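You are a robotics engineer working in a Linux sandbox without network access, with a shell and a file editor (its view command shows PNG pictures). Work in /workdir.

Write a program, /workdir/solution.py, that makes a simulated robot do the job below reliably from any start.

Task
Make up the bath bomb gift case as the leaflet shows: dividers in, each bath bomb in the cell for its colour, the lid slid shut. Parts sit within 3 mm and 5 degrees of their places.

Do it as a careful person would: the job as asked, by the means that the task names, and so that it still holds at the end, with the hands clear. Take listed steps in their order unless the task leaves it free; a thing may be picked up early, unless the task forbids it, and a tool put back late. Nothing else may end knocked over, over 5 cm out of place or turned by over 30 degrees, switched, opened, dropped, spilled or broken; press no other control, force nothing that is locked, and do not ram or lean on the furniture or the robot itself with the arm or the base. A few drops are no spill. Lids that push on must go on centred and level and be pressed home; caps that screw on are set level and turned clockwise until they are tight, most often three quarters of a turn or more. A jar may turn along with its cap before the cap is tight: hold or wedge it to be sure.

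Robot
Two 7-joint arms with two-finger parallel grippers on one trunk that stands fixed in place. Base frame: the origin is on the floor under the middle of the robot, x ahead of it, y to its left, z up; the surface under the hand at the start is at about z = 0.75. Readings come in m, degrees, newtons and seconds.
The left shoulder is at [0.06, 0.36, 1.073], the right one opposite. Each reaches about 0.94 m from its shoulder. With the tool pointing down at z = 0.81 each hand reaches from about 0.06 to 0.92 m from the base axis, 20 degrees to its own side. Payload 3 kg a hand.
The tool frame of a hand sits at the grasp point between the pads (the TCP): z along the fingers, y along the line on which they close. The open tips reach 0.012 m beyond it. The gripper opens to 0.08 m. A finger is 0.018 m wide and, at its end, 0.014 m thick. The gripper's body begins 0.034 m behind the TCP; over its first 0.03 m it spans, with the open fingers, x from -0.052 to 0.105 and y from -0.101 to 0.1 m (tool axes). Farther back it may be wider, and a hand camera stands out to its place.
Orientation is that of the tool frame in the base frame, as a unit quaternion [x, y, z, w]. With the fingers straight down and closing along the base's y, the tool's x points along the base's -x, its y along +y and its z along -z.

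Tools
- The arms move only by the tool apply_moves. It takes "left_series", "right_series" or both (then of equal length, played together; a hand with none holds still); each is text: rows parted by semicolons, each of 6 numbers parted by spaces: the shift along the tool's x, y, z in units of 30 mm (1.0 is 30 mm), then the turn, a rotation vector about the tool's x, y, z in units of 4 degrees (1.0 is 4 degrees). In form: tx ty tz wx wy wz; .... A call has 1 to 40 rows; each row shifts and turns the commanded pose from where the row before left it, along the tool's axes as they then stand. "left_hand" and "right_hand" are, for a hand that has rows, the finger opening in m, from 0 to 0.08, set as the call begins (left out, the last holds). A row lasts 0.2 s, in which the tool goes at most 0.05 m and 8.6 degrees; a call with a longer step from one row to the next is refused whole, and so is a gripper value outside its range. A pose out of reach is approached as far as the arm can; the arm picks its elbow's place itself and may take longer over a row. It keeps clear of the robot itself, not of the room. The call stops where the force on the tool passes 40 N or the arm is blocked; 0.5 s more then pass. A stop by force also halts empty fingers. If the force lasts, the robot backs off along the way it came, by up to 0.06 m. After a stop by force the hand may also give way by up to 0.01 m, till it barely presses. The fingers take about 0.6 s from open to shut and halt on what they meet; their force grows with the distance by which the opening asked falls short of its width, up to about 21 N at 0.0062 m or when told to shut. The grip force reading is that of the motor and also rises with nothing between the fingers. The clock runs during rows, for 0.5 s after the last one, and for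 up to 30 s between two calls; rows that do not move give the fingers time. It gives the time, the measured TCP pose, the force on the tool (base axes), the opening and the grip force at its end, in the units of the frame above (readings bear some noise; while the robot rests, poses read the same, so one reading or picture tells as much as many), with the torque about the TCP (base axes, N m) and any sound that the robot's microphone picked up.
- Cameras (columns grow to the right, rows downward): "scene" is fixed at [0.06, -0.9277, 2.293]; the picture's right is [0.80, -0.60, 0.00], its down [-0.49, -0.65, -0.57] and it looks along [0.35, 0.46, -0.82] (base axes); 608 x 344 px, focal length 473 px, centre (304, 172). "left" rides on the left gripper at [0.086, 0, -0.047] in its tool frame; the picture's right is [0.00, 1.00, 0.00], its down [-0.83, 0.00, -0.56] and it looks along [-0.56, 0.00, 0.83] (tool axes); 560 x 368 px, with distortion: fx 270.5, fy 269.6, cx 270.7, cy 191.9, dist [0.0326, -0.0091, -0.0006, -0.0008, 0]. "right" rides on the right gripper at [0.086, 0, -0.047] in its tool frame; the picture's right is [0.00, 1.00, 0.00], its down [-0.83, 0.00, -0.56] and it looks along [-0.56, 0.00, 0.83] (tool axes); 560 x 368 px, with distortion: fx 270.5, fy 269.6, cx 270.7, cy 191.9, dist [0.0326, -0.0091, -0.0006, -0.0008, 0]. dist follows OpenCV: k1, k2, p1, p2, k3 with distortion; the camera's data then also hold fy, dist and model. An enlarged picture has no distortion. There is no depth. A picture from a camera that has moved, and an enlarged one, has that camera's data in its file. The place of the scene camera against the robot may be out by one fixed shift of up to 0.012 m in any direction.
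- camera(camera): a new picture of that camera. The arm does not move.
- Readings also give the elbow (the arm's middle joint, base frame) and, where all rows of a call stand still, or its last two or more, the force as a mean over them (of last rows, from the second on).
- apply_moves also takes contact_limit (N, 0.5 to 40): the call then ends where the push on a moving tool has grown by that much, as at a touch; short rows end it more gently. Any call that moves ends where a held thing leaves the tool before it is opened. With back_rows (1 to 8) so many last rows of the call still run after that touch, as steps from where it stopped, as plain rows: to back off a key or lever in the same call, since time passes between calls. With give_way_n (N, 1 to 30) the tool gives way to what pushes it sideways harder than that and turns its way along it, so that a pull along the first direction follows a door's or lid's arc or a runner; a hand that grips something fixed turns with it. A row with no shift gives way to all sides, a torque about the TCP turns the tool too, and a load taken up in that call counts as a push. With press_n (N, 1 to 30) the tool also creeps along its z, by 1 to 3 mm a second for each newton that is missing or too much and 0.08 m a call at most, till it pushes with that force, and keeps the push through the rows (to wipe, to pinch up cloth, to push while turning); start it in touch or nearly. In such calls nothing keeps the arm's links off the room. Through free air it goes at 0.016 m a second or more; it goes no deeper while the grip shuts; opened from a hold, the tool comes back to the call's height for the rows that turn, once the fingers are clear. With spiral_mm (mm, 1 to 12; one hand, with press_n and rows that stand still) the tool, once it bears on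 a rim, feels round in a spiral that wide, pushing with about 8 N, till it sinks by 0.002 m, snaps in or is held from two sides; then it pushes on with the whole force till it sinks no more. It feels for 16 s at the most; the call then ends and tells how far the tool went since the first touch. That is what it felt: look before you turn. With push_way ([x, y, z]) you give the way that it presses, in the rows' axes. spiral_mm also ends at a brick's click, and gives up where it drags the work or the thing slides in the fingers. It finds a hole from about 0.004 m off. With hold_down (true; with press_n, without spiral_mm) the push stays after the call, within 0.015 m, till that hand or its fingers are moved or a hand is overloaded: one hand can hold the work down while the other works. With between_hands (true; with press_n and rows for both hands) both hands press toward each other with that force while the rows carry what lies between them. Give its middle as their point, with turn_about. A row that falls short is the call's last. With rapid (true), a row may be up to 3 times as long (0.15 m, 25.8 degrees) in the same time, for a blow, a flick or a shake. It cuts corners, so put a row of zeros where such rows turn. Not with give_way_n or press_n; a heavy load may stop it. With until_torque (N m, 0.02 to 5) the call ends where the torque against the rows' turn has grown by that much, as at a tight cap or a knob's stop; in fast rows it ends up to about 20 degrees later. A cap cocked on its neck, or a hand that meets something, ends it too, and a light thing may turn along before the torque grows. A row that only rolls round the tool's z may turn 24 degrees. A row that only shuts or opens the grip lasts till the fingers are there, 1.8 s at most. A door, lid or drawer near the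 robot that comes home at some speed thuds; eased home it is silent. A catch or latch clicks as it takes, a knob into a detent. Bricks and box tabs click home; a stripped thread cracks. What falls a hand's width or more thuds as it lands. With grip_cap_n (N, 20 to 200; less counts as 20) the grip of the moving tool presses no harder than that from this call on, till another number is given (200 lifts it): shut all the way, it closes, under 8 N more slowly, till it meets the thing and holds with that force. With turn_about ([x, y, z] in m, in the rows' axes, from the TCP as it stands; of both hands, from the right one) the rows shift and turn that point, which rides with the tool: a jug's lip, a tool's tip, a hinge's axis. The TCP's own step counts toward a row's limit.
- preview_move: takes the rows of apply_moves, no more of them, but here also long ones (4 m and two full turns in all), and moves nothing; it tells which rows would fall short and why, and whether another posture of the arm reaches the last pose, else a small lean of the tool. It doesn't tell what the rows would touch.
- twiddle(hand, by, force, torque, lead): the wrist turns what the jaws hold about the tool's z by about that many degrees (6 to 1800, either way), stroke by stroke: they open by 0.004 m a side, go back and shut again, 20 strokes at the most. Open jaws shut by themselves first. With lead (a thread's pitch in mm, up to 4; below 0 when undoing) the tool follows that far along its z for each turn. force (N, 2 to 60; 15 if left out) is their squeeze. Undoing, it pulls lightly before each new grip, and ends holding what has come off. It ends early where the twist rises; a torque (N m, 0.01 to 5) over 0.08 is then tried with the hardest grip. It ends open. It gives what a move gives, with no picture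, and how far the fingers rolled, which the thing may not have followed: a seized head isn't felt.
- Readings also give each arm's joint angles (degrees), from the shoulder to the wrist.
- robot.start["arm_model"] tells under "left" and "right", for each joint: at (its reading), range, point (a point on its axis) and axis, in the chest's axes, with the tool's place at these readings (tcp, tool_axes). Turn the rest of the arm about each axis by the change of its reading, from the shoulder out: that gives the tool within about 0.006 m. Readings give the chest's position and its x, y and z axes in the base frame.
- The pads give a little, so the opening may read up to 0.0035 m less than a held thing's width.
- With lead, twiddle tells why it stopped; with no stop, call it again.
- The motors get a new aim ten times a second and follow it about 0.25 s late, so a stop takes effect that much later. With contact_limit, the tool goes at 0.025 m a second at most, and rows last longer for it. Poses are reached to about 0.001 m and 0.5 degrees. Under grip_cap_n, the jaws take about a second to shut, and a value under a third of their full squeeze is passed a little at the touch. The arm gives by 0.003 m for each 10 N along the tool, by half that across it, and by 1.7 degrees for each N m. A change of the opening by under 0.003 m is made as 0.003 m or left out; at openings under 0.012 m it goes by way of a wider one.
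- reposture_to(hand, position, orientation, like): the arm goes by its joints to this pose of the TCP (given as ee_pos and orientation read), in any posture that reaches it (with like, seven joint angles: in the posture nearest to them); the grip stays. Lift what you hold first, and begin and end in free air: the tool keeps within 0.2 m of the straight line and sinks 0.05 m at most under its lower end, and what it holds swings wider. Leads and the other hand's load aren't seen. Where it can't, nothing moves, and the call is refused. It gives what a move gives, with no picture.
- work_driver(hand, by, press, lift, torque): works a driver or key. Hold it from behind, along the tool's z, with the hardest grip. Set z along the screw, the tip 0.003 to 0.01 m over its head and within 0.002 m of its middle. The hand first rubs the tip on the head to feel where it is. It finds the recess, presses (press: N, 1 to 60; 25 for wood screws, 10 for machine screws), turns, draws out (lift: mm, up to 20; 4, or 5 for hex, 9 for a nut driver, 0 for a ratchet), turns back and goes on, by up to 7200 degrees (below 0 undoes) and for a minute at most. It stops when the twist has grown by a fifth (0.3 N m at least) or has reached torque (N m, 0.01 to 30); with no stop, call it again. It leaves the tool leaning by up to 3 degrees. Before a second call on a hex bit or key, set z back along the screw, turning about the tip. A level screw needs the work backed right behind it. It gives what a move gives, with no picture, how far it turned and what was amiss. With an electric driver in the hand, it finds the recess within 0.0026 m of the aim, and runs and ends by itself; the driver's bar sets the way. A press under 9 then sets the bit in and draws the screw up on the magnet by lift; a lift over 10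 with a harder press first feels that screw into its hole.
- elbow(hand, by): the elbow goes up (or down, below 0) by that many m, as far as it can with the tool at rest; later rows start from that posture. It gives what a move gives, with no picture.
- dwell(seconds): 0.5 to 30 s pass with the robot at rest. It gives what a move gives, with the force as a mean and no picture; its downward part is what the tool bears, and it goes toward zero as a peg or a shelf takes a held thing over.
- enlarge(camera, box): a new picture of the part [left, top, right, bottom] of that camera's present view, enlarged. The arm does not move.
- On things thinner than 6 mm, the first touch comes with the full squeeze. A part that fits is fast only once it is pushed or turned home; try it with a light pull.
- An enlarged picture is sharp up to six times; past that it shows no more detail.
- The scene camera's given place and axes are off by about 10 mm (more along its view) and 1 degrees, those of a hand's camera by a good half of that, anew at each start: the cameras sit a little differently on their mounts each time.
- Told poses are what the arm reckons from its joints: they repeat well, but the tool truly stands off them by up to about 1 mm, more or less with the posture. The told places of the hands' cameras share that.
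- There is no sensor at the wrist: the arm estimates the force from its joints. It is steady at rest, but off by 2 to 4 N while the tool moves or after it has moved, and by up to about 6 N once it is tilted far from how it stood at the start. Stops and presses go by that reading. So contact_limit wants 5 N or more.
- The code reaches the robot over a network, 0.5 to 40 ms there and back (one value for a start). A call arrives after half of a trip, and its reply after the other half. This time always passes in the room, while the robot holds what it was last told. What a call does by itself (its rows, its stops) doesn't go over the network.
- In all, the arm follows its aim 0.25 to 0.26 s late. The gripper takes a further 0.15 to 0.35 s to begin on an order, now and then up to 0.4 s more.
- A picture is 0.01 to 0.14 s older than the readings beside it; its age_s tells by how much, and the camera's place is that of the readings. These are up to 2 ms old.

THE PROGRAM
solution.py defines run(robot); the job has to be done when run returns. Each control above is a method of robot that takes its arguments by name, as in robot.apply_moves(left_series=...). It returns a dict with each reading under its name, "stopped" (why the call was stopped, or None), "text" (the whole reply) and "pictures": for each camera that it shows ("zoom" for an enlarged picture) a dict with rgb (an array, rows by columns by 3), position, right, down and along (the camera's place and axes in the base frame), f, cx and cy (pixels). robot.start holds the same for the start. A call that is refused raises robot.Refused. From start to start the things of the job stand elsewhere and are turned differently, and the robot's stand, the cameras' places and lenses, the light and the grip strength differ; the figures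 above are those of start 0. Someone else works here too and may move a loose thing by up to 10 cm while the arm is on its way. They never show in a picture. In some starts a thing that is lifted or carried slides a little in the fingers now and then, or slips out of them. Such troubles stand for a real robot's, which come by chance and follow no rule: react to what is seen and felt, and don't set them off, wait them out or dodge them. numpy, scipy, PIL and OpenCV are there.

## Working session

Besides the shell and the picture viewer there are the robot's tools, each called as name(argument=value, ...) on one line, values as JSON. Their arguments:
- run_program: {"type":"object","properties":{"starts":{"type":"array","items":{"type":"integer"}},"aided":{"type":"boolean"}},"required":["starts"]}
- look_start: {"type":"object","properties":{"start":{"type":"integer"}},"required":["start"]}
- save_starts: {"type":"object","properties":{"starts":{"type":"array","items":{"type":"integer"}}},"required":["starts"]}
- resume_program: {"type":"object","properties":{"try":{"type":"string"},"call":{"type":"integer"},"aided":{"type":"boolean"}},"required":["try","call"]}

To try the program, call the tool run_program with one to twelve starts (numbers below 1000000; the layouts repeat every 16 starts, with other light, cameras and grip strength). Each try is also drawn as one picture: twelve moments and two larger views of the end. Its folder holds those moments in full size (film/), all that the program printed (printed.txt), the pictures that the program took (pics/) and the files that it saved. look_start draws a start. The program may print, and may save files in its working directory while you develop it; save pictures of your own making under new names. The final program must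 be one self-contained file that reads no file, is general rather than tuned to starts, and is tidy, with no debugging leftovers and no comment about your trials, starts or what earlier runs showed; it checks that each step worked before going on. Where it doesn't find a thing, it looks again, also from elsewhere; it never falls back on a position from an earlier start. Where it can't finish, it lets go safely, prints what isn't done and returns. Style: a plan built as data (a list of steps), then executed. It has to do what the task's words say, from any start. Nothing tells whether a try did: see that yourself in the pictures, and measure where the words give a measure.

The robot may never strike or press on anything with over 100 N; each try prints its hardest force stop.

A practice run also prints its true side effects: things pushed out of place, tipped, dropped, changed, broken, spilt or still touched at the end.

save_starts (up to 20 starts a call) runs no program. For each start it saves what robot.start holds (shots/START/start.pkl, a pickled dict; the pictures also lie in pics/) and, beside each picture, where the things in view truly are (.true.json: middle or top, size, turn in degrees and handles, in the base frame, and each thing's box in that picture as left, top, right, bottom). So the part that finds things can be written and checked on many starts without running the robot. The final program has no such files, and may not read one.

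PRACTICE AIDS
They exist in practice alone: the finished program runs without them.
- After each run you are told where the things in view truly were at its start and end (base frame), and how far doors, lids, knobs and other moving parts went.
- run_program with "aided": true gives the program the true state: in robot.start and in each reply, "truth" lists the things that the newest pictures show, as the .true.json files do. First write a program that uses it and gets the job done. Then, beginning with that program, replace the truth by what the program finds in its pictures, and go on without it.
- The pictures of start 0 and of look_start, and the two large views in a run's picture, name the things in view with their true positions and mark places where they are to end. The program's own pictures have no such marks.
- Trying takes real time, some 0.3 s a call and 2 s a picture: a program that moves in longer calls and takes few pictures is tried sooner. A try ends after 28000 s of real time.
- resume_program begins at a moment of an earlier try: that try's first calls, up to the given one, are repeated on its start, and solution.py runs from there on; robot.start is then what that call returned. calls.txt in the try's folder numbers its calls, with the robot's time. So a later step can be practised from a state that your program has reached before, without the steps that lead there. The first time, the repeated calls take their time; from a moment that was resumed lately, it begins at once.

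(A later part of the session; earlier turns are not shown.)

View /workdir/runs/061_start450/film.png

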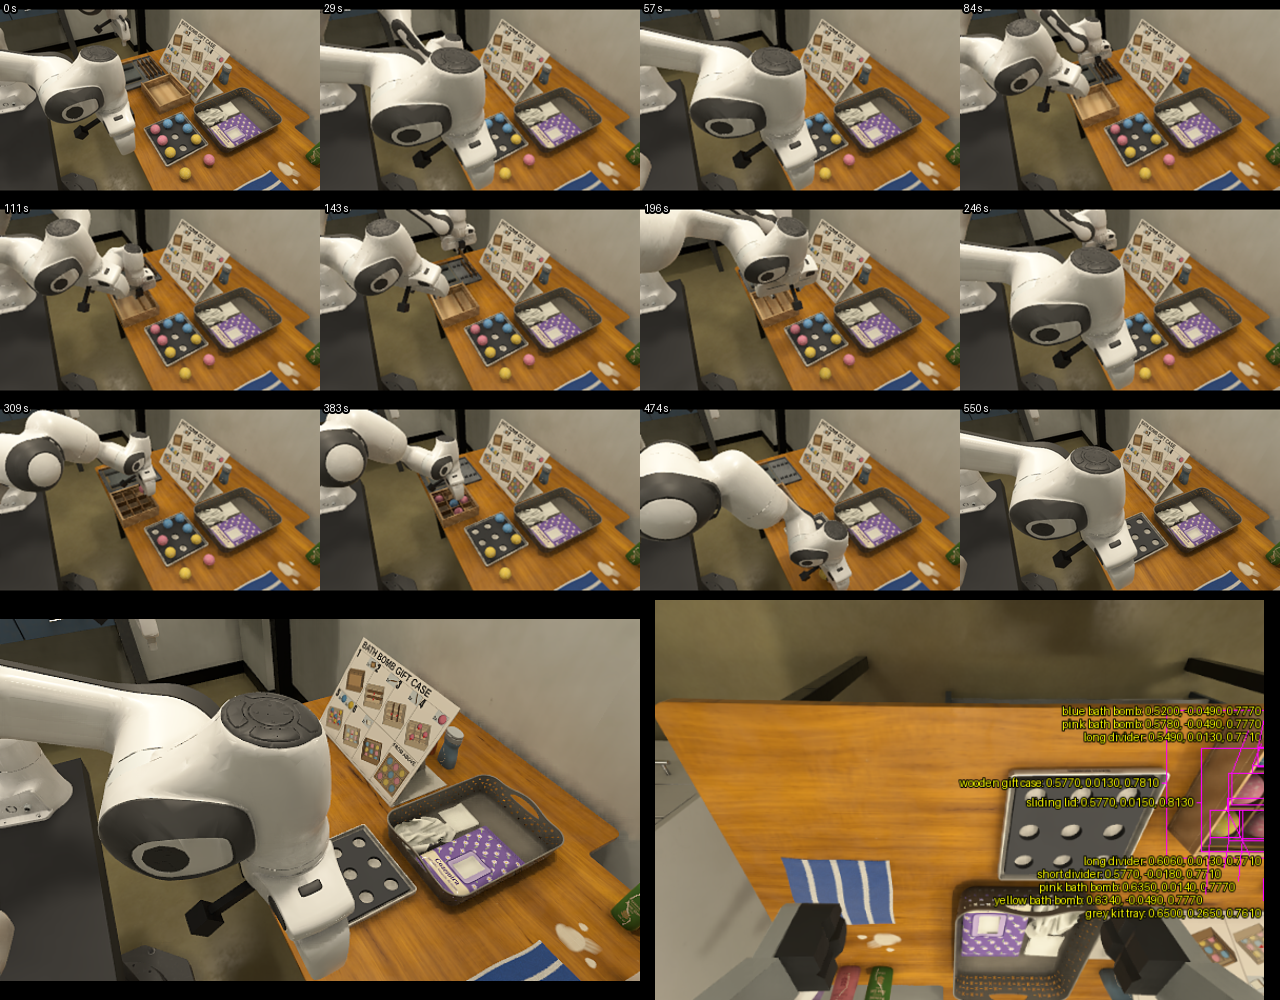

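```bash
cd /workdir; dev/build.sh final; wc -l solution.py; awk 'length>120' solution.py; grep -n "DEV\|note(\|log(\|log_move\|truth\|open(\|finish(" solution.py; python3 -m pyflakes solution.py 2>&1 | head; python3 - <<'E'
import ast,re
s=open('solution.py').read()
t=ast.parse(s)
names=set()
for n in ast.walk(t):
    if isinstance(n,(ast.FunctionDef,ast.ClassDef)): names.add(n.name)
for n in t.body:
    if isinstance(n,ast.Assign):
        for x in ast.walk(n.targets[0]):
            if isinstance(x,ast.Name): names.add(x.id)
for k in sorted(names):
    if len(re.findall(r'\b'+k+r'\b',s))<2: print('unused',k)
E
cp solution.py dev/final_candidate_3.py; cat src/p1_vision.py
```

```text
1284 solution.py
1284 solution.py
229:        self.tone = np.log(self.rgb.astype(np.float32) + 15)
python3.13: No module named pyflakes
unused run

# ---------------------------------------------------------------- seeing

LEVEL = (30, 30, 1.0, 0.1, 0.1, 10)
FLAT = (30, 30, 0.05, 0.05, 0.05, 10)
FREE = (30, 30, 30, 3, 3, 10)


def hides(boxes, eye, points):
    """Which of the points lie behind one of the boxes, seen from the eye."""
    ray = (points - eye)[:, None] + 1e-9
    a, b = (boxes[:, 0] + 0.25 - eye) / ray, (boxes[:, 1] - 0.25 - eye) / ray
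    enter, leave = np.minimum(a, b).max(2), np.maximum(a, b).min(2)
    return ((enter < leave) & (enter < 1) & (leave > 0)).any(1)


def sample(image, pixels):
    flat = pixels.reshape(len(pixels), -1, 2).astype(np.float32)
    values = cv2.remap(image, flat, None, cv2.INTER_CUBIC, borderMode=cv2.BORDER_REPLICATE)
    return values.reshape(pixels.shape[:-1] + image.shape[2:])


def camera_pose(picture):
    pose = nudge(*1000 * np.asarray(picture["position"]))
    pose[:3, :3] = Rotation.from_matrix(np.c_[picture["right"], picture["down"], picture["along"]]).as_matrix()
    return pose


class View:
    """An undistorted picture from a hand's camera. arm.eye corrects the told place of the camera."""

    def __init__(self, picture, arm):
        self.arm = arm
        self.rgb = picture["rgb"]
        self.focal = picture["f"]
        self.centre = np.array([picture["cx"], picture["cy"]]) - 0.5
        self.size = np.array(self.rgb.shape[1::-1])
        self.told = camera_pose(picture)
        self.tool = self.told @ inv(arm.mount)
        self.tone = np.log(self.rgb.astype(np.float32) + 15)
        inner = arm.opening / 2
        fingers = [((-x, s * (inner - 2), -60), (x, s * (inner + width), z))
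                   for s in BOTH for x, width, z in ((12, 20, 14), (16, 55, -6))]
        self.blockers = [(self.tool, np.sort(np.array(fingers), axis=1))]

    @property
    def camera(self):
        return self.told @ self.arm.eye

    def project(self, points):
        """The pixels of these points, and the pixels per mm there."""
        local = carry(inv(self.camera), points)
        scale = self.focal / np.maximum(local[..., 2], 1.0)
        return local[..., :2] * scale[..., None] + self.centre, scale

    def shows(self, points, margin=3.0):
        pixels, _ = self.project(points)
        seen = ((pixels > margin) & (pixels < self.size - 1 - margin)).all(1)
        for pose, boxes in self.blockers:
            back = inv(pose)
            seen &= ~hides(boxes, carry(back, self.camera[:3, 3]), carry(back, points))
        return seen

    def edges(self, shape, pose, radius):
        """For the shape's points in view: their numbers, the edge found near each, its normal, the pixels
        per mm, and how far that edge is to be trusted (0 to 1)."""
        points = carry(pose, shape.points)
        pixels, scale = self.project(points)
        tangent = self.project(carry(pose, shape.points + shape.along))[0] - pixels
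        lit = self.project(carry(pose, shape.points + shape.lit))[0] - pixels
        seen = self.shows(points) & (norm(tangent, axis=1) > 0.25 * scale * norm(shape.along, axis=1))
        seen &= ~hides(shape.boxes, carry(inv(pose), self.camera[:3, 3]), shape.points)
        which = np.flatnonzero(seen)
        pixels, scale, tangent, lit = pixels[which], scale[which], tangent[which], lit[which]
        normal = np.c_[-tangent[:, 1], tangent[:, 0]] / norm(tangent, axis=1)[:, None]
        if not len(which):
            return which, pixels, normal, scale, np.zeros(0)
        blur = max(0.8, 0.2 * np.median(scale))
        image = cv2.GaussianBlur(self.tone, (0, 0), blur)
        step = np.maximum(radius * scale, 2.0) / 12
        across = np.arange(-13, 14)[:, None, None] * (step[:, None] * normal)[:, None, None]
        taps = pixels[:, None, None] + across + np.linspace(-0.5, 0.5, 7)[:, None] * tangent[:, None, None]
        half = 0.6 * normal[:, None, None]
        rise = (sample(image, taps + half) - sample(image, taps - half)).mean(2)
        slope = norm(rise, axis=2)
        grain = np.percentile(norm(image[::4, 1::4] - image[::4, :-1:4], axis=2), 30)
        trust = slope ** 2 / (slope ** 2 + (2 * grain + 0.015 / blur) ** 2)
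        trust *= np.where((rise @ shape.tint) * (lit * normal).sum(1)[:, None] < 0, 0.4, 1.0)
        trust = trust[:, 1:-1] * (slope[:, 1:-1] >= slope[:, :-2]) * (slope[:, 1:-1] > slope[:, 2:])
        best, row = (trust * np.exp(-0.5 * (np.arange(-12, 13) / 12) ** 2)).argmax(1), np.arange(len(which))
        a, b, c = slope[row, best], slope[row, best + 1], slope[row, best + 2]
        shift = (best - 12 + np.clip(0.5 * (a - c) / (a - 2 * b + c - 1e-9), -1, 1)) * step
        return which, pixels + shift[:, None] * normal, normal, scale, trust[row, best]


def solve(misses, x, play, tolerance, trust=1.0):
    """Robust least squares from x on; play is how far each number may stray from zero."""
    play = np.maximum(np.asarray(play, float), 1e-4)
    slopes = np.array([(misses(x + 0.01 * unit) - misses(x)) / 0.01 for unit in np.eye(len(x))])
    for _ in range(5):
        miss = misses(x)
        weighted = slopes * trust / (1 + (miss / tolerance) ** 2)
        x = x - np.linalg.solve(weighted @ slopes.T + np.diag(play ** -2), weighted @ miss + x / play ** 2)
    return x


def refine(view, shape, pose, play=LEVEL, radii=(2.5, 1.5, 1.0)):
    """Fit the shape's edges to the view. Gives the pose and the share of its edges that is borne out."""
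    x = np.zeros(6)
    for radius in radii:
        which, hit, normal, scale, trust = view.edges(shape, pose @ nudge(*x), radius)
        if trust.sum() < 3:
            return pose, 0.0

        def misses(x):
            return ((view.project(carry(pose @ nudge(*x), shape.points[which]))[0] - hit) * normal).sum(1) / scale

        x = solve(misses, x, play, radius / 4, trust)
    return pose @ nudge(*x), np.mean(trust * (abs(misses(x)) < np.maximum(0.6, 0.8 / scale)))


def search(view, shape, guess, reach, turn, rises, count):
    """The level poses near the guess at which the shape's outline best lies on the picture's edges."""
    cell = 1.0 if reach < 25 else 1.5
    span = int(reach / cell)
    rim = np.ceil(abs(shape.outline[:, :2, :2]).max((0, 1)) / cell).astype(int) + 10
    size = 2 * (span + rim) + 1
    lens = np.c_[np.eye(3)[:, :2] * view.focal, np.r_[view.centre, 1], np.zeros(3)] @ inv(view.camera)
    scale = view.project(guess[:3, 3])[1]
    image = cv2.GaussianBlur(view.tone @ shape.tint, (0, 0), max(0.5, 0.4 * scale * cell))
    peaks = []
    for rise in rises:
        for yaw in np.linspace(-turn, turn, 2 * int(np.ceil(turn)) + 1):
            base = nudge(*guess[:2, 3], guess[2, 3] + rise, rz=heading(guess) + yaw)
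            score = np.zeros((2 * span + 1, 2 * span + 1), np.float32)
            for z in np.unique(shape.outline[:, 0, 2]):
                grid = np.array([[cell, 0, -cell * (size[0] // 2)], [0, cell, -cell * (size[1] // 2)],
                                 [0, 0, z], [0, 0, 1]])
                flat = cv2.warpPerspective(image, lens @ base @ grid, tuple(size), borderMode=cv2.BORDER_REPLICATE,
                                           flags=cv2.INTER_LINEAR | cv2.WARP_INVERSE_MAP)
                slopes = (cv2.blur(cv2.Sobel(flat, cv2.CV_32F, 0, 1, ksize=1), (7, 1)),
                          cv2.blur(cv2.Sobel(flat, cv2.CV_32F, 1, 0, ksize=1), (1, 7)))
                slopes = [slope / (abs(slope) + 0.2) for slope in slopes]
                for a, b, lit in shape.outline[shape.outline[:, 0, 2] == z]:
                    axis = int(a[0] == b[0])
                    length = int((b[axis] - a[axis]) / cell) | 1
                    col, row = np.round((a + b)[:2] / 2 / cell).astype(int) + rim
                    summed = cv2.blur(slopes[axis], (1, length) if axis else (length, 1))
                    score += lit.sum() * length * summed[row:row + 2 * span + 1, col:col + 2 * span + 1]
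            for _ in range(count):
                _, top, _, (col, row) = cv2.minMaxLoc(score)
                peaks.append((top, base @ nudge((col - span) * cell, (row - span) * cell)))
                cv2.circle(score, (col, row), 3, -1e6, -1)
    best = []
    for _, pose in sorted(peaks, key=lambda peak: -peak[0]):
        if len(best) < count and all(norm(other[:3, 3] - pose[:3, 3]) > 2.9 for other in best):
            best.append(pose)
    return best


def locate(view, shape, guess, reach, turn, play=LEVEL, rises=(0,), count=4):
    """Search, then fit. Gives the best pose and its share of edges borne out."""
    fits = [refine(view, shape, pose, play) for pose in search(view, shape, guess, reach, turn, rises, count)]
    return max(fits, key=lambda fit: fit[1])


def sweep(view, shape, poses, play, count=4):
    """Fit the shape from those of many poses at which it best lies on the picture's edges."""
    poses = np.array(poses)
    middle = poses[len(poses) // 2]
    facing = ~hides(shape.boxes, carry(inv(middle), view.camera[:3, 3]), shape.points)
    points, ends = (np.concatenate([carry(pose, part[facing]) for pose in poses])
                    for part in (shape.points, shape.points + shape.along))
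    pixels, scale = view.project(points)
    tangent = view.project(ends)[0] - pixels
    reach = max(1.0, 0.5 * np.median(scale))
    across = reach * np.c_[-tangent[:, 1], tangent[:, 0]] / norm(tangent, axis=1)[:, None]
    image = cv2.GaussianBlur(view.tone, (0, 0), reach)
    a, b = (sample(image, (pixels + s * across).reshape(len(poses), -1, 2)) for s in BOTH)
    slope, seen = norm(a - b, axis=2), view.shows(points).reshape(len(poses), -1)
    score = (seen * slope / (slope + 0.1)).sum(1) / (seen.sum(1) + 10)
    fits = []
    points = points.reshape(len(poses), -1, 3)
    for _ in range(count):
        best = score.argmax()
        fits.append(refine(view, shape, poses[best], play, (1.5, 1.0, 1.0)))
        score[norm(points - points[best], axis=2).max(1) < 2.5] = 0
    return max(fits, key=lambda fit: fit[1])


def fit_standing(view, shape, guess):
    """A divider in its holder, in which it may have been shifted lengthwise and may lean."""
    poses = [guess @ nudge(x, y, rz=yaw) for x in range(-7, 8) for y in (-4, 0, 4) for yaw in (-1, -0.5, 0, 0.5, 1)]
    line = sweep(view, shape, poses, LEVEL)[0]
    poses = [line @ nudge(y=y) for y in range(-25, 26)]
    straight = sweep(view, shape, poses, LEVEL)
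    poses = [pose @ nudge(ry=lean) for pose in poses for lean in np.arange(-9, 9.1, 1.5)]
    leaning = sweep(view, shape, poses, (30, 30, 1, 0.1, 3, 10), count=6)
    pose, support = leaning if leaning[1] > straight[1] + 0.08 else straight
    middle = carry(pose, (0, 0, -DIVIDER_HEIGHT / 2))
    return nudge(*middle, rz=heading(pose)) @ nudge(z=DIVIDER_HEIGHT / 2), support


def fit_bomb(view, guesses, play=(10, 10, 5), radii=(3, 2, 1.5, 1), in_cell=False):
    """The middle of a bomb, as best fitted from one of these guesses, and the share of its contour borne out."""
    fits = [refine(view, bomb_shape(view.camera[:3, 3] - guess, in_cell), nudge(*guess), play + (0, 0, 0), radii)
            for guess in guesses]
    pose, support = max(fits, key=lambda fit: fit[1])
    return pose[:3, 3], support


def bombs_in(view, height=TABLE + 27):
    """The colour and middle of each bomb in the picture that lies at about this height."""
    rays = np.dstack(np.meshgrid(*map(np.arange, view.size))) - view.centre
    rays = np.dstack([rays / view.focal, np.ones(rays.shape[:2])]) @ view.camera[:3, :3].T
    depth = (height - view.camera[2, 3]) / np.minimum(rays[..., 2], -0.1)
    balanced = (view.rgb * view.arm.balance / 255).astype(np.float32)
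    scale = view.focal / np.median(depth)
    soft = cv2.GaussianBlur(balanced, (0, 0), 1.3 * scale)
    speck = np.ones((int(7 * scale) | 1,) * 2, np.uint8)
    hue, saturation, value = cv2.split(cv2.cvtColor(soft, cv2.COLOR_RGB2HSV))
    bombs = []
    for colour, (middle, spread, least) in COLOURS.items():
        mask = (abs((hue - middle + 180) % 360 - 180) < spread) & (saturation > least) & (value > 0.1)
        mask = cv2.morphologyEx(mask.astype(np.uint8), cv2.MORPH_CLOSE, speck)
        inside = cv2.distanceTransform(mask, cv2.DIST_L2, 5) * depth / view.focal
        while inside.max() > 0.55 * BOMB_RADIUS:
            col, row = cv2.minMaxLoc(inside)[3]
            cv2.circle(inside, (col, row), int(1.2 * BOMB_RADIUS * view.focal / depth[row, col]), 0, -1)
            guess = view.camera[:3, 3] + rays[row, col] * depth[row, col]
            centre, support = fit_bomb(view, [guess], radii=(5, 3, 2, 1.5))
            ring = bomb_shape(view.camera[:3, 3] - centre).points
            within, around = (sample(mask, view.project(centre + k * ring)[0]).mean() for k in (0.75, 1.25))
            if support + within - around > 1.1 and all(norm(centre - other) > 30 for _, other in bombs):
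                bombs.append((colour, centre))
    return bombs


def balance(views, case):
    """Gains that give the inside of the empty case its true colour."""
    mouth = carry(case, [(x, y, RIM) for x in range(-84, 85, 4) for y in range(-96, 97, 4)])
    gains = WOOD / np.mean([sample(view.rgb, view.project(mouth)[0]) for view in views], axis=(0, 1))
    return gains / gains[1]
```

run_program(starts=[512,513,514,515,516,517,518,519,520,521,522,523])

```text
start 512: the program ran to its end; ended at 535 s after 419 calls; force stops 0; side effects: none; picture: runs/062_start512/film.png
truly, at the start (base frame, m): wooden gift case middle [0.753, -0.115, 0.781], turned -90.0 degrees; long divider middle [0.769, 0.165, 0.77], turned -90.0 degrees; short divider middle [0.825, 0.165, 0.77], turned -90.0 degrees; long divider middle [0.741, 0.165, 0.77], turned -90.0 degrees; short divider middle [0.797, 0.165, 0.77], turned -90.0 degrees; pink bath bomb middle [0.585, -0.283, 0.78], turned -90.0 degrees; pink bath bomb middle [0.584, -0.349, 0.78], turned -90.0 degrees; yellow bath bomb middle [0.584, -0.415, 0.78], turned -90.0 degrees; blue bath bomb middle [0.651, -0.283, 0.78], turned -90.0 degrees; yellow bath bomb middle [0.65, -0.349, 0.78], turned -90.0 degrees; pink bath bomb middle [0.65, -0.415, 0.78], turned -90.0 degrees; blue bath bomb middle [0.717, -0.283, 0.78], turned -90.0 degrees; blue bath bomb middle [0.716, -0.415, 0.78], turned 153.0 degrees; yellow bath bomb middle [0.689, -0.52, 0.772], turned 134.0 degrees; sliding lid middle [0.625, 0.168, 0.782], turned -90.0 degrees; white kit tray middle [0.65, -0.349, 0.759], turned -90.0 degrees
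truly, at the end (base frame, m): wooden gift case middle [0.676, -0.114, 0.781], turned -90.0 degrees; long divider middle [0.648, -0.115, 0.771], turned -90.0 degrees; short divider middle [0.676, -0.083, 0.771], turned 0.0 degrees; long divider middle [0.705, -0.114, 0.771], turned -90.0 degrees; short divider middle [0.676, -0.145, 0.771], turned 0.0 degrees; pink bath bomb middle [0.733, -0.114, 0.777], turned -120.0 degrees; pink bath bomb middle [0.62, -0.053, 0.777], turned -60.0 degrees; yellow bath bomb middle [0.619, -0.114, 0.777], turned -90.0 degrees; blue bath bomb middle [0.677, -0.114, 0.777], turned -89.0 degrees; yellow bath bomb middle [0.676, -0.051, 0.777], turned -89.0 degrees; pink bath bomb middle [0.676, -0.177, 0.777], turned -60.0 degrees; blue bath bomb middle [0.732, -0.052, 0.777], turned -90.0 degrees; blue bath bomb middle [0.62, -0.177, 0.777], turned 153.0 degrees; yellow bath bomb middle [0.733, -0.176, 0.777], turned 134.0 degrees; sliding lid middle [0.676, -0.113, 0.813], turned -90.0 degrees; white kit tray middle [0.651, -0.346, 0.759], turned -90.0 degrees

start 513: the program ran to its end; ended at 510 s after 381 calls; force stops 0; side effects: none; picture: runs/062_start513/film.png
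truly, at the start (base frame, m): wooden gift case middle [0.662, 0.092, 0.781], turned -92.0 degrees; long divider middle [0.716, 0.358, 0.77], turned -93.0 degrees; short divider middle [0.771, 0.355, 0.77], turned -93.0 degrees; long divider middle [0.688, 0.359, 0.77], turned -93.0 degrees; short divider middle [0.743, 0.357, 0.77], turned -93.0 degrees; pink bath bomb middle [0.513, -0.076, 0.78], turned -92.0 degrees; pink bath bomb middle [0.511, -0.142, 0.78], turned -92.0 degrees; yellow bath bomb middle [0.508, -0.208, 0.78], turned -92.0 degrees; blue bath bomb middle [0.579, -0.078, 0.78], turned -92.0 degrees; yellow bath bomb middle [0.576, -0.144, 0.78], turned -92.0 degrees; pink bath bomb middle [0.567, -0.289, 0.772], turned -28.0 degrees; blue bath bomb middle [0.645, -0.081, 0.78], turned -92.0 degrees; blue bath bomb middle [0.642, -0.147, 0.78], turned -92.0 degrees; yellow bath bomb middle [0.64, -0.213, 0.78], turned -92.0 degrees; sliding lid middle [0.572, 0.367, 0.782], turned -93.0 degrees; white kit tray middle [0.576, -0.144, 0.759], turned -92.0 degrees
truly, at the end (base frame, m): wooden gift case middle [0.611, 0.092, 0.781], turned -90.0 degrees; long divider middle [0.583, 0.093, 0.771], turned -90.0 degrees; short divider middle [0.612, 0.124, 0.771], turned 0.0 degrees; long divider middle [0.639, 0.092, 0.771], turned -90.0 degrees; short divider middle [0.611, 0.061, 0.771], turned 0.0 degrees; pink bath bomb middle [0.668, 0.092, 0.777], turned -117.0 degrees; pink bath bomb middle [0.555, 0.155, 0.777], turned -123.0 degrees; yellow bath bomb middle [0.667, 0.029, 0.777], turned -93.0 degrees; blue bath bomb middle [0.613, 0.093, 0.777], turned -158.0 degrees; yellow bath bomb middle [0.612, 0.155, 0.777], turned -93.0 degrees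; pink bath bomb middle [0.611, 0.03, 0.777], turned -29.0 degrees; blue bath bomb middle [0.668, 0.154, 0.777], turned -122.0 degrees; blue bath bomb middle [0.555, 0.031, 0.777], turned -117.0 degrees; yellow bath bomb middle [0.554, 0.094, 0.777], turned -93.0 degrees; sliding lid middle [0.611, 0.094, 0.813], turned -90.0 degrees; grey kit tray middle [0.597, 0.362, 0.761], turned -93.0 degrees

start 514: the program ran to its end; ended at 541 s after 408 calls; force stops 0; side effects: none; picture: runs/062_start514/film.png
truly, at the start (base frame, m): wooden gift case middle [0.76, 0.016, 0.781], turned -88.0 degrees; long divider middle [0.769, 0.265, 0.77], turned -90.0 degrees; short divider middle [0.825, 0.265, 0.77], turned -90.0 degrees; long divider middle [0.741, 0.265, 0.77], turned -90.0 degrees; short divider middle [0.797, 0.265, 0.77], turned -90.0 degrees; pink bath bomb middle [0.603, -0.179, 0.78], turned -89.0 degrees; pink bath bomb middle [0.605, -0.245, 0.78], turned -89.0 degrees; yellow bath bomb middle [0.606, -0.31, 0.78], turned -89.0 degrees; blue bath bomb middle [0.669, -0.177, 0.78], turned -89.0 degrees; yellow bath bomb middle [0.616, -0.412, 0.772], turned 32.0 degrees; pink bath bomb middle [0.734, -0.409, 0.772], turned -75.0 degrees; blue bath bomb middle [0.735, -0.175, 0.78], turned -89.0 degrees; blue bath bomb middle [0.737, -0.241, 0.78], turned -89.0 degrees; yellow bath bomb middle [0.738, -0.307, 0.78], turned -89.0 degrees; sliding lid middle [0.625, 0.267, 0.782], turned -90.0 degrees; grey kit tray middle [0.685, 0.265, 0.761], turned -90.0 degrees
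truly, at the end (base frame, m): wooden gift case middle [0.668, 0.015, 0.781], turned -89.0 degrees; long divider middle [0.64, 0.014, 0.771], turned -89.0 degrees; short divider middle [0.667, 0.046, 0.771], turned 1.0 degrees; long divider middle [0.696, 0.015, 0.771], turned -89.0 degrees; short divider middle [0.668, -0.017, 0.771], turned 1.0 degrees; pink bath bomb middle [0.725, 0.015, 0.777], turned -58.0 degrees; pink bath bomb middle [0.611, 0.077, 0.777], turned -58.0 degrees; yellow bath bomb middle [0.613, 0.014, 0.777], turned -88.0 degrees; blue bath bomb middle [0.668, 0.014, 0.777], turned -87.0 degrees; yellow bath bomb middle [0.725, -0.047, 0.777], turned 32.0 degrees; pink bath bomb middle [0.669, -0.047, 0.777], turned -75.0 degrees; blue bath bomb middle [0.723, 0.078, 0.777], turned -53.0 degrees; blue bath bomb middle [0.612, -0.049, 0.777], turned -63.0 degrees; yellow bath bomb middle [0.668, 0.077, 0.777], turned -88.0 degrees; sliding lid middle [0.667, 0.016, 0.813], turned -89.0 degrees; grey kit tray middle [0.651, 0.265, 0.761], turned -89.0 degrees

start 515: the program ran to its end; ended at 563 s after 418 calls; force stops 0; side effects: none; picture: runs/062_start515/film.png
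truly, at the start (base frame, m): wooden gift case middle [0.7, 0.05, 0.781], turned -90.0 degrees; long divider middle [0.763, 0.339, 0.77], turned -81.0 degrees; short divider middle [0.818, 0.348, 0.77], turned -81.0 degrees; long divider middle [0.735, 0.334, 0.77], turned -81.0 degrees; short divider middle [0.791, 0.343, 0.77], turned -81.0 degrees; pink bath bomb middle [0.562, -0.115, 0.78], turned -95.0 degrees; pink bath bomb middle [0.556, -0.181, 0.78], turned -95.0 degrees; yellow bath bomb middle [0.549, -0.247, 0.78], turned -95.0 degrees; blue bath bomb middle [0.627, -0.121, 0.78], turned -95.0 degrees; yellow bath bomb middle [0.621, -0.187, 0.78], turned -95.0 degrees; pink bath bomb middle [0.618, -0.338, 0.772], turned -9.0 degrees; blue bath bomb middle [0.693, -0.128, 0.78], turned -95.0 degrees; blue bath bomb middle [0.687, -0.193, 0.78], turned -95.0 degrees; yellow bath bomb middle [0.681, -0.259, 0.78], turned -95.0 degrees; sliding lid middle [0.621, 0.318, 0.782], turned -81.0 degrees; grey kit tray middle [0.68, 0.325, 0.761], turned -81.0 degrees
truly, at the end (base frame, m): wooden gift case middle [0.646, 0.05, 0.781], turned -89.0 degrees; long divider middle [0.618, 0.05, 0.771], turned -89.0 degrees; short divider middle [0.646, 0.082, 0.771], turned 1.0 degrees; long divider middle [0.674, 0.051, 0.771], turned -89.0 degrees; short divider middle [0.647, 0.019, 0.771], turned 1.0 degrees; pink bath bomb middle [0.705, 0.051, 0.777], turned -135.0 degrees; pink bath bomb middle [0.589, 0.112, 0.777], turned -120.0 degrees; yellow bath bomb middle [0.703, -0.012, 0.777], turned -94.0 degrees; blue bath bomb middle [0.647, 0.05, 0.777], turned -115.0 degrees; yellow bath bomb middle [0.646, 0.113, 0.777], turned -94.0 degrees; pink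 bath bomb middle [0.647, -0.012, 0.777], turned -9.0 degrees; blue bath bomb middle [0.702, 0.113, 0.777], turned -159.0 degrees; blue bath bomb middle [0.591, -0.014, 0.777], turned -119.0 degrees; yellow bath bomb middle [0.59, 0.049, 0.777], turned -94.0 degrees; sliding lid middle [0.646, 0.052, 0.813], turned -89.0 degrees; grey kit tray middle [0.649, 0.323, 0.761], turned -80.0 degrees
calibrate the left camera: the views of the case disagree

start 516: the program ran to its end; ended at 519 s after 401 calls; force stops 0; side effects: none; picture: runs/062_start516/film.png
truly, at the start (base frame, m): wooden gift case middle [0.727, 0.113, 0.781], turned -105.0 degrees; long divider middle [0.776, 0.397, 0.77], turned -91.0 degrees; short divider middle [0.832, 0.396, 0.77], turned -91.0 degrees; long divider middle [0.748, 0.398, 0.77], turned -91.0 degrees; short divider middle [0.804, 0.396, 0.77], turned -91.0 degrees; pink bath bomb middle [0.591, -0.081, 0.78], turned -87.0 degrees; pink bath bomb middle [0.595, -0.147, 0.78], turned -87.0 degrees; yellow bath bomb middle [0.599, -0.212, 0.78], turned -87.0 degrees; blue bath bomb middle [0.657, -0.077, 0.78], turned -87.0 degrees; yellow bath bomb middle [0.629, -0.312, 0.772], turned 105.0 degrees; pink bath bomb middle [0.665, -0.208, 0.78], turned -87.0 degrees; blue bath bomb middle [0.723, -0.073, 0.78], turned -87.0 degrees; blue bath bomb middle [0.727, -0.139, 0.78], turned -87.0 degrees; yellow bath bomb middle [0.748, -0.31, 0.772], turned -159.0 degrees; sliding lid middle [0.632, 0.403, 0.782], turned -91.0 degrees; grey kit tray middle [0.692, 0.399, 0.761], turned -91.0 degrees
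truly, at the end (base frame, m): wooden gift case middle [0.618, 0.111, 0.781], turned -90.0 degrees; long divider middle [0.589, 0.111, 0.771], turned -90.0 degrees; short divider middle [0.617, 0.142, 0.771], turned 0.0 degrees; long divider middle [0.646, 0.111, 0.771], turned -90.0 degrees; short divider middle [0.618, 0.08, 0.771], turned 0.0 degrees; pink bath bomb middle [0.674, 0.111, 0.777], turned -61.0 degrees; pink bath bomb middle [0.561, 0.173, 0.777], turned -56.0 degrees; yellow bath bomb middle [0.617, 0.174, 0.777], turned -86.0 degrees; blue bath bomb middle [0.618, 0.112, 0.777], turned -86.0 degrees; yellow bath bomb middle [0.562, 0.111, 0.777], turned 106.0 degrees; pink bath bomb middle [0.617, 0.048, 0.777], turned -87.0 degrees; blue bath bomb middle [0.674, 0.174, 0.777], turned -66.0 degrees; blue bath bomb middle [0.562, 0.048, 0.777], turned -86.0 degrees; yellow bath bomb middle [0.675, 0.048, 0.777], turned -159.0 degrees; sliding lid middle [0.618, 0.113, 0.813], turned -90.0 degrees; grey kit tray middle [0.659, 0.4, 0.761], turned -91.0 degrees

start 517: the program ran to its end; ended at 517 s after 382 calls; force stops 0; side effects: none; picture: runs/062_start517/film.png
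truly, at the start (base frame, m): wooden gift case middle [0.724, 0.061, 0.781], turned -90.0 degrees; long divider middle [0.773, 0.333, 0.77], turned -88.0 degrees; short divider middle [0.829, 0.334, 0.77], turned -88.0 degrees; long divider middle [0.745, 0.332, 0.77], turned -88.0 degrees; short divider middle [0.801, 0.334, 0.77], turned -88.0 degrees; pink bath bomb middle [0.593, -0.12, 0.78], turned -94.0 degrees; pink bath bomb middle [0.589, -0.186, 0.78], turned -94.0 degrees; yellow bath bomb middle [0.585, -0.252, 0.78], turned -94.0 degrees; blue bath bomb middle [0.659, -0.124, 0.78], turned -94.0 degrees; yellow bath bomb middle [0.655, -0.19, 0.78], turned -94.0 degrees; pink bath bomb middle [0.715, -0.358, 0.772], turned -122.0 degrees; blue bath bomb middle [0.725, -0.128, 0.78], turned -94.0 degrees; blue bath bomb middle [0.72, -0.194, 0.78], turned -94.0 degrees; yellow bath bomb middle [0.716, -0.26, 0.78], turned -94.0 degrees; sliding lid middle [0.629, 0.331, 0.782], turned -88.0 degrees; white kit tray middle [0.655, -0.19, 0.759], turned -94.0 degrees
truly, at the end (base frame, m): wooden gift case middle [0.638, 0.061, 0.781], turned -89.0 degrees; long divider middle [0.61, 0.06, 0.771], turned -89.0 degrees; short divider middle [0.638, 0.092, 0.771], turned 1.0 degrees; long divider middle [0.667, 0.061, 0.771], turned -89.0 degrees; short divider middle [0.639, 0.03, 0.771], turned 1.0 degrees; pink bath bomb middle [0.695, 0.061, 0.777], turned -119.0 degrees; pink bath bomb middle [0.58, 0.124, 0.777], turned -118.0 degrees; yellow bath bomb middle [0.581, 0.06, 0.777], turned -93.0 degrees; blue bath bomb middle [0.637, 0.061, 0.777], turned -153.0 degrees; yellow bath bomb middle [0.636, 0.124, 0.777], turned -93.0 degrees; pink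 bath bomb middle [0.638, -0.002, 0.777], turned -121.0 degrees; blue bath bomb middle [0.694, 0.124, 0.777], turned -63.0 degrees; blue bath bomb middle [0.581, -0.002, 0.777], turned -118.0 degrees; yellow bath bomb middle [0.696, -0.001, 0.777], turned -93.0 degrees; sliding lid middle [0.638, 0.062, 0.813], turned -89.0 degrees; grey kit tray middle [0.658, 0.33, 0.761], turned -88.0 degrees

start 518: the program ran to its end; ended at 565 s after 437 calls; force stops 0; side effects: none; picture: runs/062_start518/film.png
truly, at the start (base frame, m): wooden gift case middle [0.595, -0.041, 0.781], turned -91.0 degrees; long divider middle [0.676, 0.214, 0.77], turned -89.0 degrees; short divider middle [0.732, 0.215, 0.77], turned -89.0 degrees; long divider middle [0.648, 0.214, 0.77], turned -89.0 degrees; short divider middle [0.704, 0.215, 0.77], turned -89.0 degrees; pink bath bomb middle [0.492, -0.227, 0.78], turned -87.0 degrees; pink bath bomb middle [0.495, -0.292, 0.78], turned -87.0 degrees; yellow bath bomb middle [0.498, -0.358, 0.78], turned -87.0 degrees; blue bath bomb middle [0.558, -0.223, 0.78], turned -87.0 degrees; yellow bath bomb middle [0.573, -0.473, 0.772], turned 66.0 degrees; pink bath bomb middle [0.564, -0.355, 0.78], turned -87.0 degrees; blue bath bomb middle [0.624, -0.22, 0.78], turned -87.0 degrees; blue bath bomb middle [0.627, -0.286, 0.78], turned -87.0 degrees; yellow bath bomb middle [0.63, -0.352, 0.78], turned -87.0 degrees; sliding lid middle [0.532, 0.214, 0.782], turned -89.0 degrees; white kit tray middle [0.561, -0.289, 0.759], turned -87.0 degrees
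truly, at the end (base frame, m): wooden gift case middle [0.595, -0.042, 0.781], turned -91.0 degrees; long divider middle [0.566, -0.041, 0.771], turned -91.0 degrees; short divider middle [0.596, -0.01, 0.771], turned -1.0 degrees; long divider middle [0.623, -0.042, 0.771], turned -91.0 degrees; short divider middle [0.594, -0.073, 0.771], turned -1.0 degrees; pink bath bomb middle [0.652, -0.043, 0.777], turned -118.0 degrees; pink bath bomb middle [0.541, 0.022, 0.777], turned -58.0 degrees; yellow bath bomb middle [0.539, -0.04, 0.777], turned -89.0 degrees; blue bath bomb middle [0.653, 0.02, 0.777], turned -88.0 degrees; yellow bath bomb middle [0.65, -0.106, 0.777], turned 65.0 degrees; pink bath bomb middle [0.594, -0.104, 0.777], turned -89.0 degrees; blue bath bomb middle [0.594, -0.041, 0.777], turned -63.0 degrees; blue bath bomb middle [0.537, -0.102, 0.777], turned -63.0 degrees; yellow bath bomb middle [0.596, 0.021, 0.777], turned -89.0 degrees; sliding lid middle [0.595, -0.04, 0.813], turned -91.0 degrees; white kit tray middle [0.561, -0.291, 0.759], turned -87.0 degrees
fit the near long divider: the load slid in the fingers

start 519: the program ran to its end; ended at 500 s after 371 calls; force stops 0; side effects: none; picture: runs/062_start519/film.png
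truly, at the start (base frame, m): wooden gift case middle [0.724, 0.069, 0.781], turned -75.0 degrees; long divider middle [0.767, 0.352, 0.77], turned -87.0 degrees; short divider middle [0.823, 0.355, 0.77], turned -87.0 degrees; long divider middle [0.739, 0.351, 0.77], turned -87.0 degrees; short divider middle [0.795, 0.354, 0.77], turned -87.0 degrees; pink bath bomb middle [0.579, -0.134, 0.78], turned -90.0 degrees; pink bath bomb middle [0.579, -0.2, 0.78], turned -90.0 degrees; yellow bath bomb middle [0.579, -0.266, 0.78], turned -90.0 degrees; blue bath bomb middle [0.645, -0.134, 0.78], turned -90.0 degrees; yellow bath bomb middle [0.645, -0.2, 0.78], turned -90.0 degrees; pink bath bomb middle [0.645, -0.266, 0.78], turned -90.0 degrees; blue bath bomb middle [0.711, -0.134, 0.78], turned -90.0 degrees; blue bath bomb middle [0.689, -0.369, 0.772], turned 100.0 degrees; yellow bath bomb middle [0.711, -0.266, 0.78], turned -90.0 degrees; sliding lid middle [0.623, 0.347, 0.782], turned -87.0 degrees; white kit tray middle [0.645, -0.2, 0.759], turned -90.0 degrees
truly, at the end (base frame, m): wooden gift case middle [0.633, 0.07, 0.781], turned -90.0 degrees; long divider middle [0.605, 0.07, 0.771], turned -90.0 degrees; short divider middle [0.633, 0.101, 0.771], turned 0.0 degrees; long divider middle [0.661, 0.07, 0.771], turned -90.0 degrees; short divider middle [0.633, 0.039, 0.771], turned 0.0 degrees; pink bath bomb middle [0.69, 0.07, 0.777], turned -50.0 degrees; pink bath bomb middle [0.577, 0.132, 0.777], turned -60.0 degrees; yellow bath bomb middle [0.576, 0.07, 0.777], turned -90.0 degrees; blue bath bomb middle [0.634, 0.071, 0.777], turned -49.0 degrees; yellow bath bomb middle [0.633, 0.134, 0.777], turned -90.0 degrees; pink bath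 bomb middle [0.633, 0.008, 0.777], turned -64.0 degrees; blue bath bomb middle [0.69, 0.133, 0.777], turned -60.0 degrees; blue bath bomb middle [0.577, 0.008, 0.777], turned 100.0 degrees; yellow bath bomb middle [0.69, 0.008, 0.777], turned -90.0 degrees; sliding lid middle [0.633, 0.071, 0.813], turned -90.0 degrees; grey kit tray middle [0.648, 0.347, 0.761], turned -87.0 degrees

start 520: the program ran to its end; ended at 557 s after 416 calls; force stops 0; side effects: none; picture: runs/062_start520/film.png
truly, at the start (base frame, m): wooden gift case middle [0.781, 0.014, 0.781], turned -90.0 degrees; long divider middle [0.817, 0.261, 0.77], turned -89.0 degrees; short divider middle [0.873, 0.262, 0.77], turned -89.0 degrees; long divider middle [0.789, 0.26, 0.77], turned -89.0 degrees; short divider middle [0.845, 0.261, 0.77], turned -89.0 degrees; pink bath bomb middle [0.619, -0.164, 0.78], turned -91.0 degrees; pink bath bomb middle [0.618, -0.23, 0.78], turned -91.0 degrees; yellow bath bomb middle [0.618, -0.296, 0.78], turned -91.0 degrees; blue bath bomb middle [0.685, -0.164, 0.78], turned -91.0 degrees; yellow bath bomb middle [0.68, -0.418, 0.772], turned -125.0 degrees; pink bath bomb middle [0.797, -0.415, 0.772], turned 44.0 degrees; blue bath bomb middle [0.751, -0.165, 0.78], turned -91.0 degrees; blue bath bomb middle [0.75, -0.231, 0.78], turned -91.0 degrees; yellow bath bomb middle [0.75, -0.297, 0.78], turned -91.0 degrees; sliding lid middle [0.673, 0.261, 0.782], turned -89.0 degrees; grey kit tray middle [0.733, 0.26, 0.761], turned -89.0 degrees
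truly, at the end (base frame, m): wooden gift case middle [0.67, 0.013, 0.781], turned -90.0 degrees; long divider middle [0.642, 0.014, 0.771], turned -90.0 degrees; short divider middle [0.67, 0.045, 0.771], turned 0.0 degrees; long divider middle [0.698, 0.013, 0.771], turned -90.0 degrees; short divider middle [0.67, -0.018, 0.771], turned 0.0 degrees; pink bath bomb middle [0.727, 0.013, 0.777], turned -121.0 degrees; pink bath bomb middle [0.613, 0.076, 0.777], turned -60.0 degrees; yellow bath bomb middle [0.67, 0.076, 0.777], turned -91.0 degrees; blue bath bomb middle [0.671, 0.014, 0.777], turned -91.0 degrees; yellow bath bomb middle [0.728, -0.049, 0.777], turned -125.0 degrees; pink bath bomb middle [0.67, -0.049, 0.777], turned 44.0 degrees; blue bath bomb middle [0.726, 0.076, 0.777], turned -66.0 degrees; blue bath bomb middle [0.614, -0.05, 0.777], turned -66.0 degrees; yellow bath bomb middle [0.613, 0.013, 0.777], turned -91.0 degrees; sliding lid middle [0.67, 0.015, 0.813], turned -90.0 degrees; grey kit tray middle [0.699, 0.259, 0.761], turned -89.0 degrees

start 521: the program ran to its end; ended at 540 s after 407 calls; force stops 0; side effects: none; picture: runs/062_start521/film.png
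truly, at the start (base frame, m): wooden gift case middle [0.761, 0.091, 0.781], turned -84.0 degrees; long divider middle [0.815, 0.35, 0.77], turned -92.0 degrees; short divider middle [0.871, 0.348, 0.77], turned -92.0 degrees; long divider middle [0.787, 0.351, 0.77], turned -92.0 degrees; short divider middle [0.843, 0.349, 0.77], turned -92.0 degrees; pink bath bomb middle [0.625, -0.13, 0.78], turned -85.0 degrees; pink bath bomb middle [0.631, -0.195, 0.78], turned -85.0 degrees; yellow bath bomb middle [0.637, -0.261, 0.78], turned -85.0 degrees; blue bath bomb middle [0.691, -0.124, 0.78], turned -85.0 degrees; yellow bath bomb middle [0.697, -0.189, 0.78], turned -85.0 degrees; pink bath bomb middle [0.703, -0.255, 0.78], turned -85.0 degrees; blue bath bomb middle [0.757, -0.118, 0.78], turned -85.0 degrees; blue bath bomb middle [0.763, -0.184, 0.78], turned -85.0 degrees; yellow bath bomb middle [0.708, -0.367, 0.772], turned 83.0 degrees; sliding lid middle [0.671, 0.358, 0.782], turned -92.0 degrees; grey kit tray middle [0.731, 0.353, 0.761], turned -92.0 degrees
truly, at the end (base frame, m): wooden gift case middle [0.639, 0.089, 0.781], turned -90.0 degrees; long divider middle [0.611, 0.089, 0.771], turned -90.0 degrees; short divider middle [0.639, 0.121, 0.771], turned 0.0 degrees; long divider middle [0.667, 0.089, 0.771], turned -90.0 degrees; short divider middle [0.639, 0.058, 0.771], turned 0.0 degrees; pink bath bomb middle [0.696, 0.09, 0.777], turned -60.0 degrees; pink bath bomb middle [0.583, 0.152, 0.777], turned -54.0 degrees; yellow bath bomb middle [0.582, 0.089, 0.777], turned -85.0 degrees; blue bath bomb middle [0.639, 0.089, 0.777], turned -59.0 degrees; yellow bath bomb middle [0.639, 0.152, 0.777], turned -85.0 degrees; pink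 bath bomb middle [0.639, 0.026, 0.777], turned -59.0 degrees; blue bath bomb middle [0.695, 0.152, 0.777], turned -64.0 degrees; blue bath bomb middle [0.582, 0.027, 0.777], turned -85.0 degrees; yellow bath bomb middle [0.697, 0.027, 0.777], turned 83.0 degrees; sliding lid middle [0.639, 0.09, 0.813], turned -90.0 degrees; grey kit tray middle [0.697, 0.353, 0.761], turned -92.0 degrees

start 522: the program ran to its end; ended at 547 s after 414 calls; force stops 0; side effects: none; picture: runs/062_start522/film.png
truly, at the start (base frame, m): wooden gift case middle [0.802, -0.096, 0.781], turned -92.0 degrees; long divider middle [0.869, 0.165, 0.77], turned -90.0 degrees; short divider middle [0.925, 0.165, 0.77], turned -90.0 degrees; long divider middle [0.841, 0.165, 0.77], turned -90.0 degrees; short divider middle [0.897, 0.165, 0.77], turned -90.0 degrees; pink bath bomb middle [0.648, -0.281, 0.78], turned -89.0 degrees; pink bath bomb middle [0.649, -0.347, 0.78], turned -89.0 degrees; yellow bath bomb middle [0.651, -0.413, 0.78], turned -89.0 degrees; blue bath bomb middle [0.714, -0.28, 0.78], turned -89.0 degrees; yellow bath bomb middle [0.715, -0.346, 0.78], turned -89.0 degrees; pink bath bomb middle [0.725, -0.493, 0.772], turned -154.0 degrees; blue bath bomb middle [0.78, -0.278, 0.78], turned -89.0 degrees; blue bath bomb middle [0.781, -0.344, 0.78], turned -89.0 degrees; yellow bath bomb middle [0.849, -0.512, 0.772], turned 169.0 degrees; sliding lid middle [0.725, 0.167, 0.782], turned -90.0 degrees
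truly, at the end (base frame, m): wooden gift case middle [0.686, -0.096, 0.781], turned -90.0 degrees; long divider middle [0.658, -0.096, 0.771], turned -90.0 degrees; short divider middle [0.685, -0.065, 0.771], turned 0.0 degrees; long divider middle [0.714, -0.096, 0.771], turned -90.0 degrees; short divider middle [0.686, -0.127, 0.771], turned 0.0 degrees; pink bath bomb middle [0.743, -0.096, 0.777], turned -59.0 degrees; pink bath bomb middle [0.629, -0.033, 0.777], turned -59.0 degrees; yellow bath bomb middle [0.63, -0.095, 0.777], turned -88.0 degrees; blue bath bomb middle [0.686, -0.095, 0.777], turned -114.0 degrees; yellow bath bomb middle [0.687, -0.033, 0.777], turned -88.0 degrees; pink bath bomb middle [0.687, -0.159, 0.777], turned -154.0 degrees; blue bath bomb middle [0.743, -0.033, 0.777], turned -64.0 degrees; blue bath bomb middle [0.63, -0.158, 0.777], turned -89.0 degrees; yellow bath bomb middle [0.743, -0.157, 0.777], turned 169.0 degrees; sliding lid middle [0.685, -0.094, 0.813], turned -90.0 degrees; white kit tray middle [0.717, -0.338, 0.759], turned -88.0 degrees

start 523: the program ran to its end; ended at 509 s after 389 calls; force stops 0; side effects: none; picture: runs/062_start523/film.png
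truly, at the start (base frame, m): wooden gift case middle [0.596, 0.107, 0.781], turned -84.0 degrees; long divider middle [0.669, 0.365, 0.77], turned -90.0 degrees; short divider middle [0.725, 0.365, 0.77], turned -90.0 degrees; long divider middle [0.641, 0.365, 0.77], turned -90.0 degrees; short divider middle [0.697, 0.365, 0.77], turned -90.0 degrees; pink bath bomb middle [0.479, -0.084, 0.78], turned -90.0 degrees; pink bath bomb middle [0.479, -0.15, 0.78], turned -90.0 degrees; yellow bath bomb middle [0.479, -0.216, 0.78], turned -90.0 degrees; blue bath bomb middle [0.545, -0.084, 0.78], turned -90.0 degrees; yellow bath bomb middle [0.545, -0.15, 0.78], turned -90.0 degrees; pink bath bomb middle [0.545, -0.216, 0.78], turned -90.0 degrees; blue bath bomb middle [0.611, -0.084, 0.78], turned -90.0 degrees; blue bath bomb middle [0.611, -0.15, 0.78], turned -90.0 degrees; yellow bath bomb middle [0.639, -0.302, 0.772], turned 48.0 degrees; sliding lid middle [0.525, 0.367, 0.782], turned -90.0 degrees; white kit tray middle [0.545, -0.15, 0.759], turned -90.0 degrees
truly, at the end (base frame, m): wooden gift case middle [0.596, 0.107, 0.781], turned -83.0 degrees; long divider middle [0.568, 0.104, 0.771], turned -83.0 degrees; short divider middle [0.592, 0.139, 0.771], turned 7.0 degrees; long divider middle [0.624, 0.111, 0.771], turned -83.0 degrees; short divider middle [0.6, 0.076, 0.771], turned 7.0 degrees; pink bath bomb middle [0.652, 0.114, 0.777], turned -113.0 degrees; pink bath bomb middle [0.533, 0.163, 0.777], turned -53.0 degrees; yellow bath bomb middle [0.54, 0.101, 0.777], turned -83.0 degrees; blue bath bomb middle [0.646, 0.177, 0.777], turned -128.0 degrees; yellow bath bomb middle [0.589, 0.169, 0.777], turned -83.0 degrees; pink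 bath bomb middle [0.604, 0.046, 0.777], turned -48.0 degrees; blue bath bomb middle [0.597, 0.107, 0.777], turned -143.0 degrees; blue bath bomb middle [0.547, 0.038, 0.777], turned -83.0 degrees; yellow bath bomb middle [0.659, 0.053, 0.777], turned 55.0 degrees; sliding lid middle [0.596, 0.109, 0.813], turned -83.0 degrees; grey kit tray middle [0.552, 0.365, 0.761], turned -90.0 degrees
```

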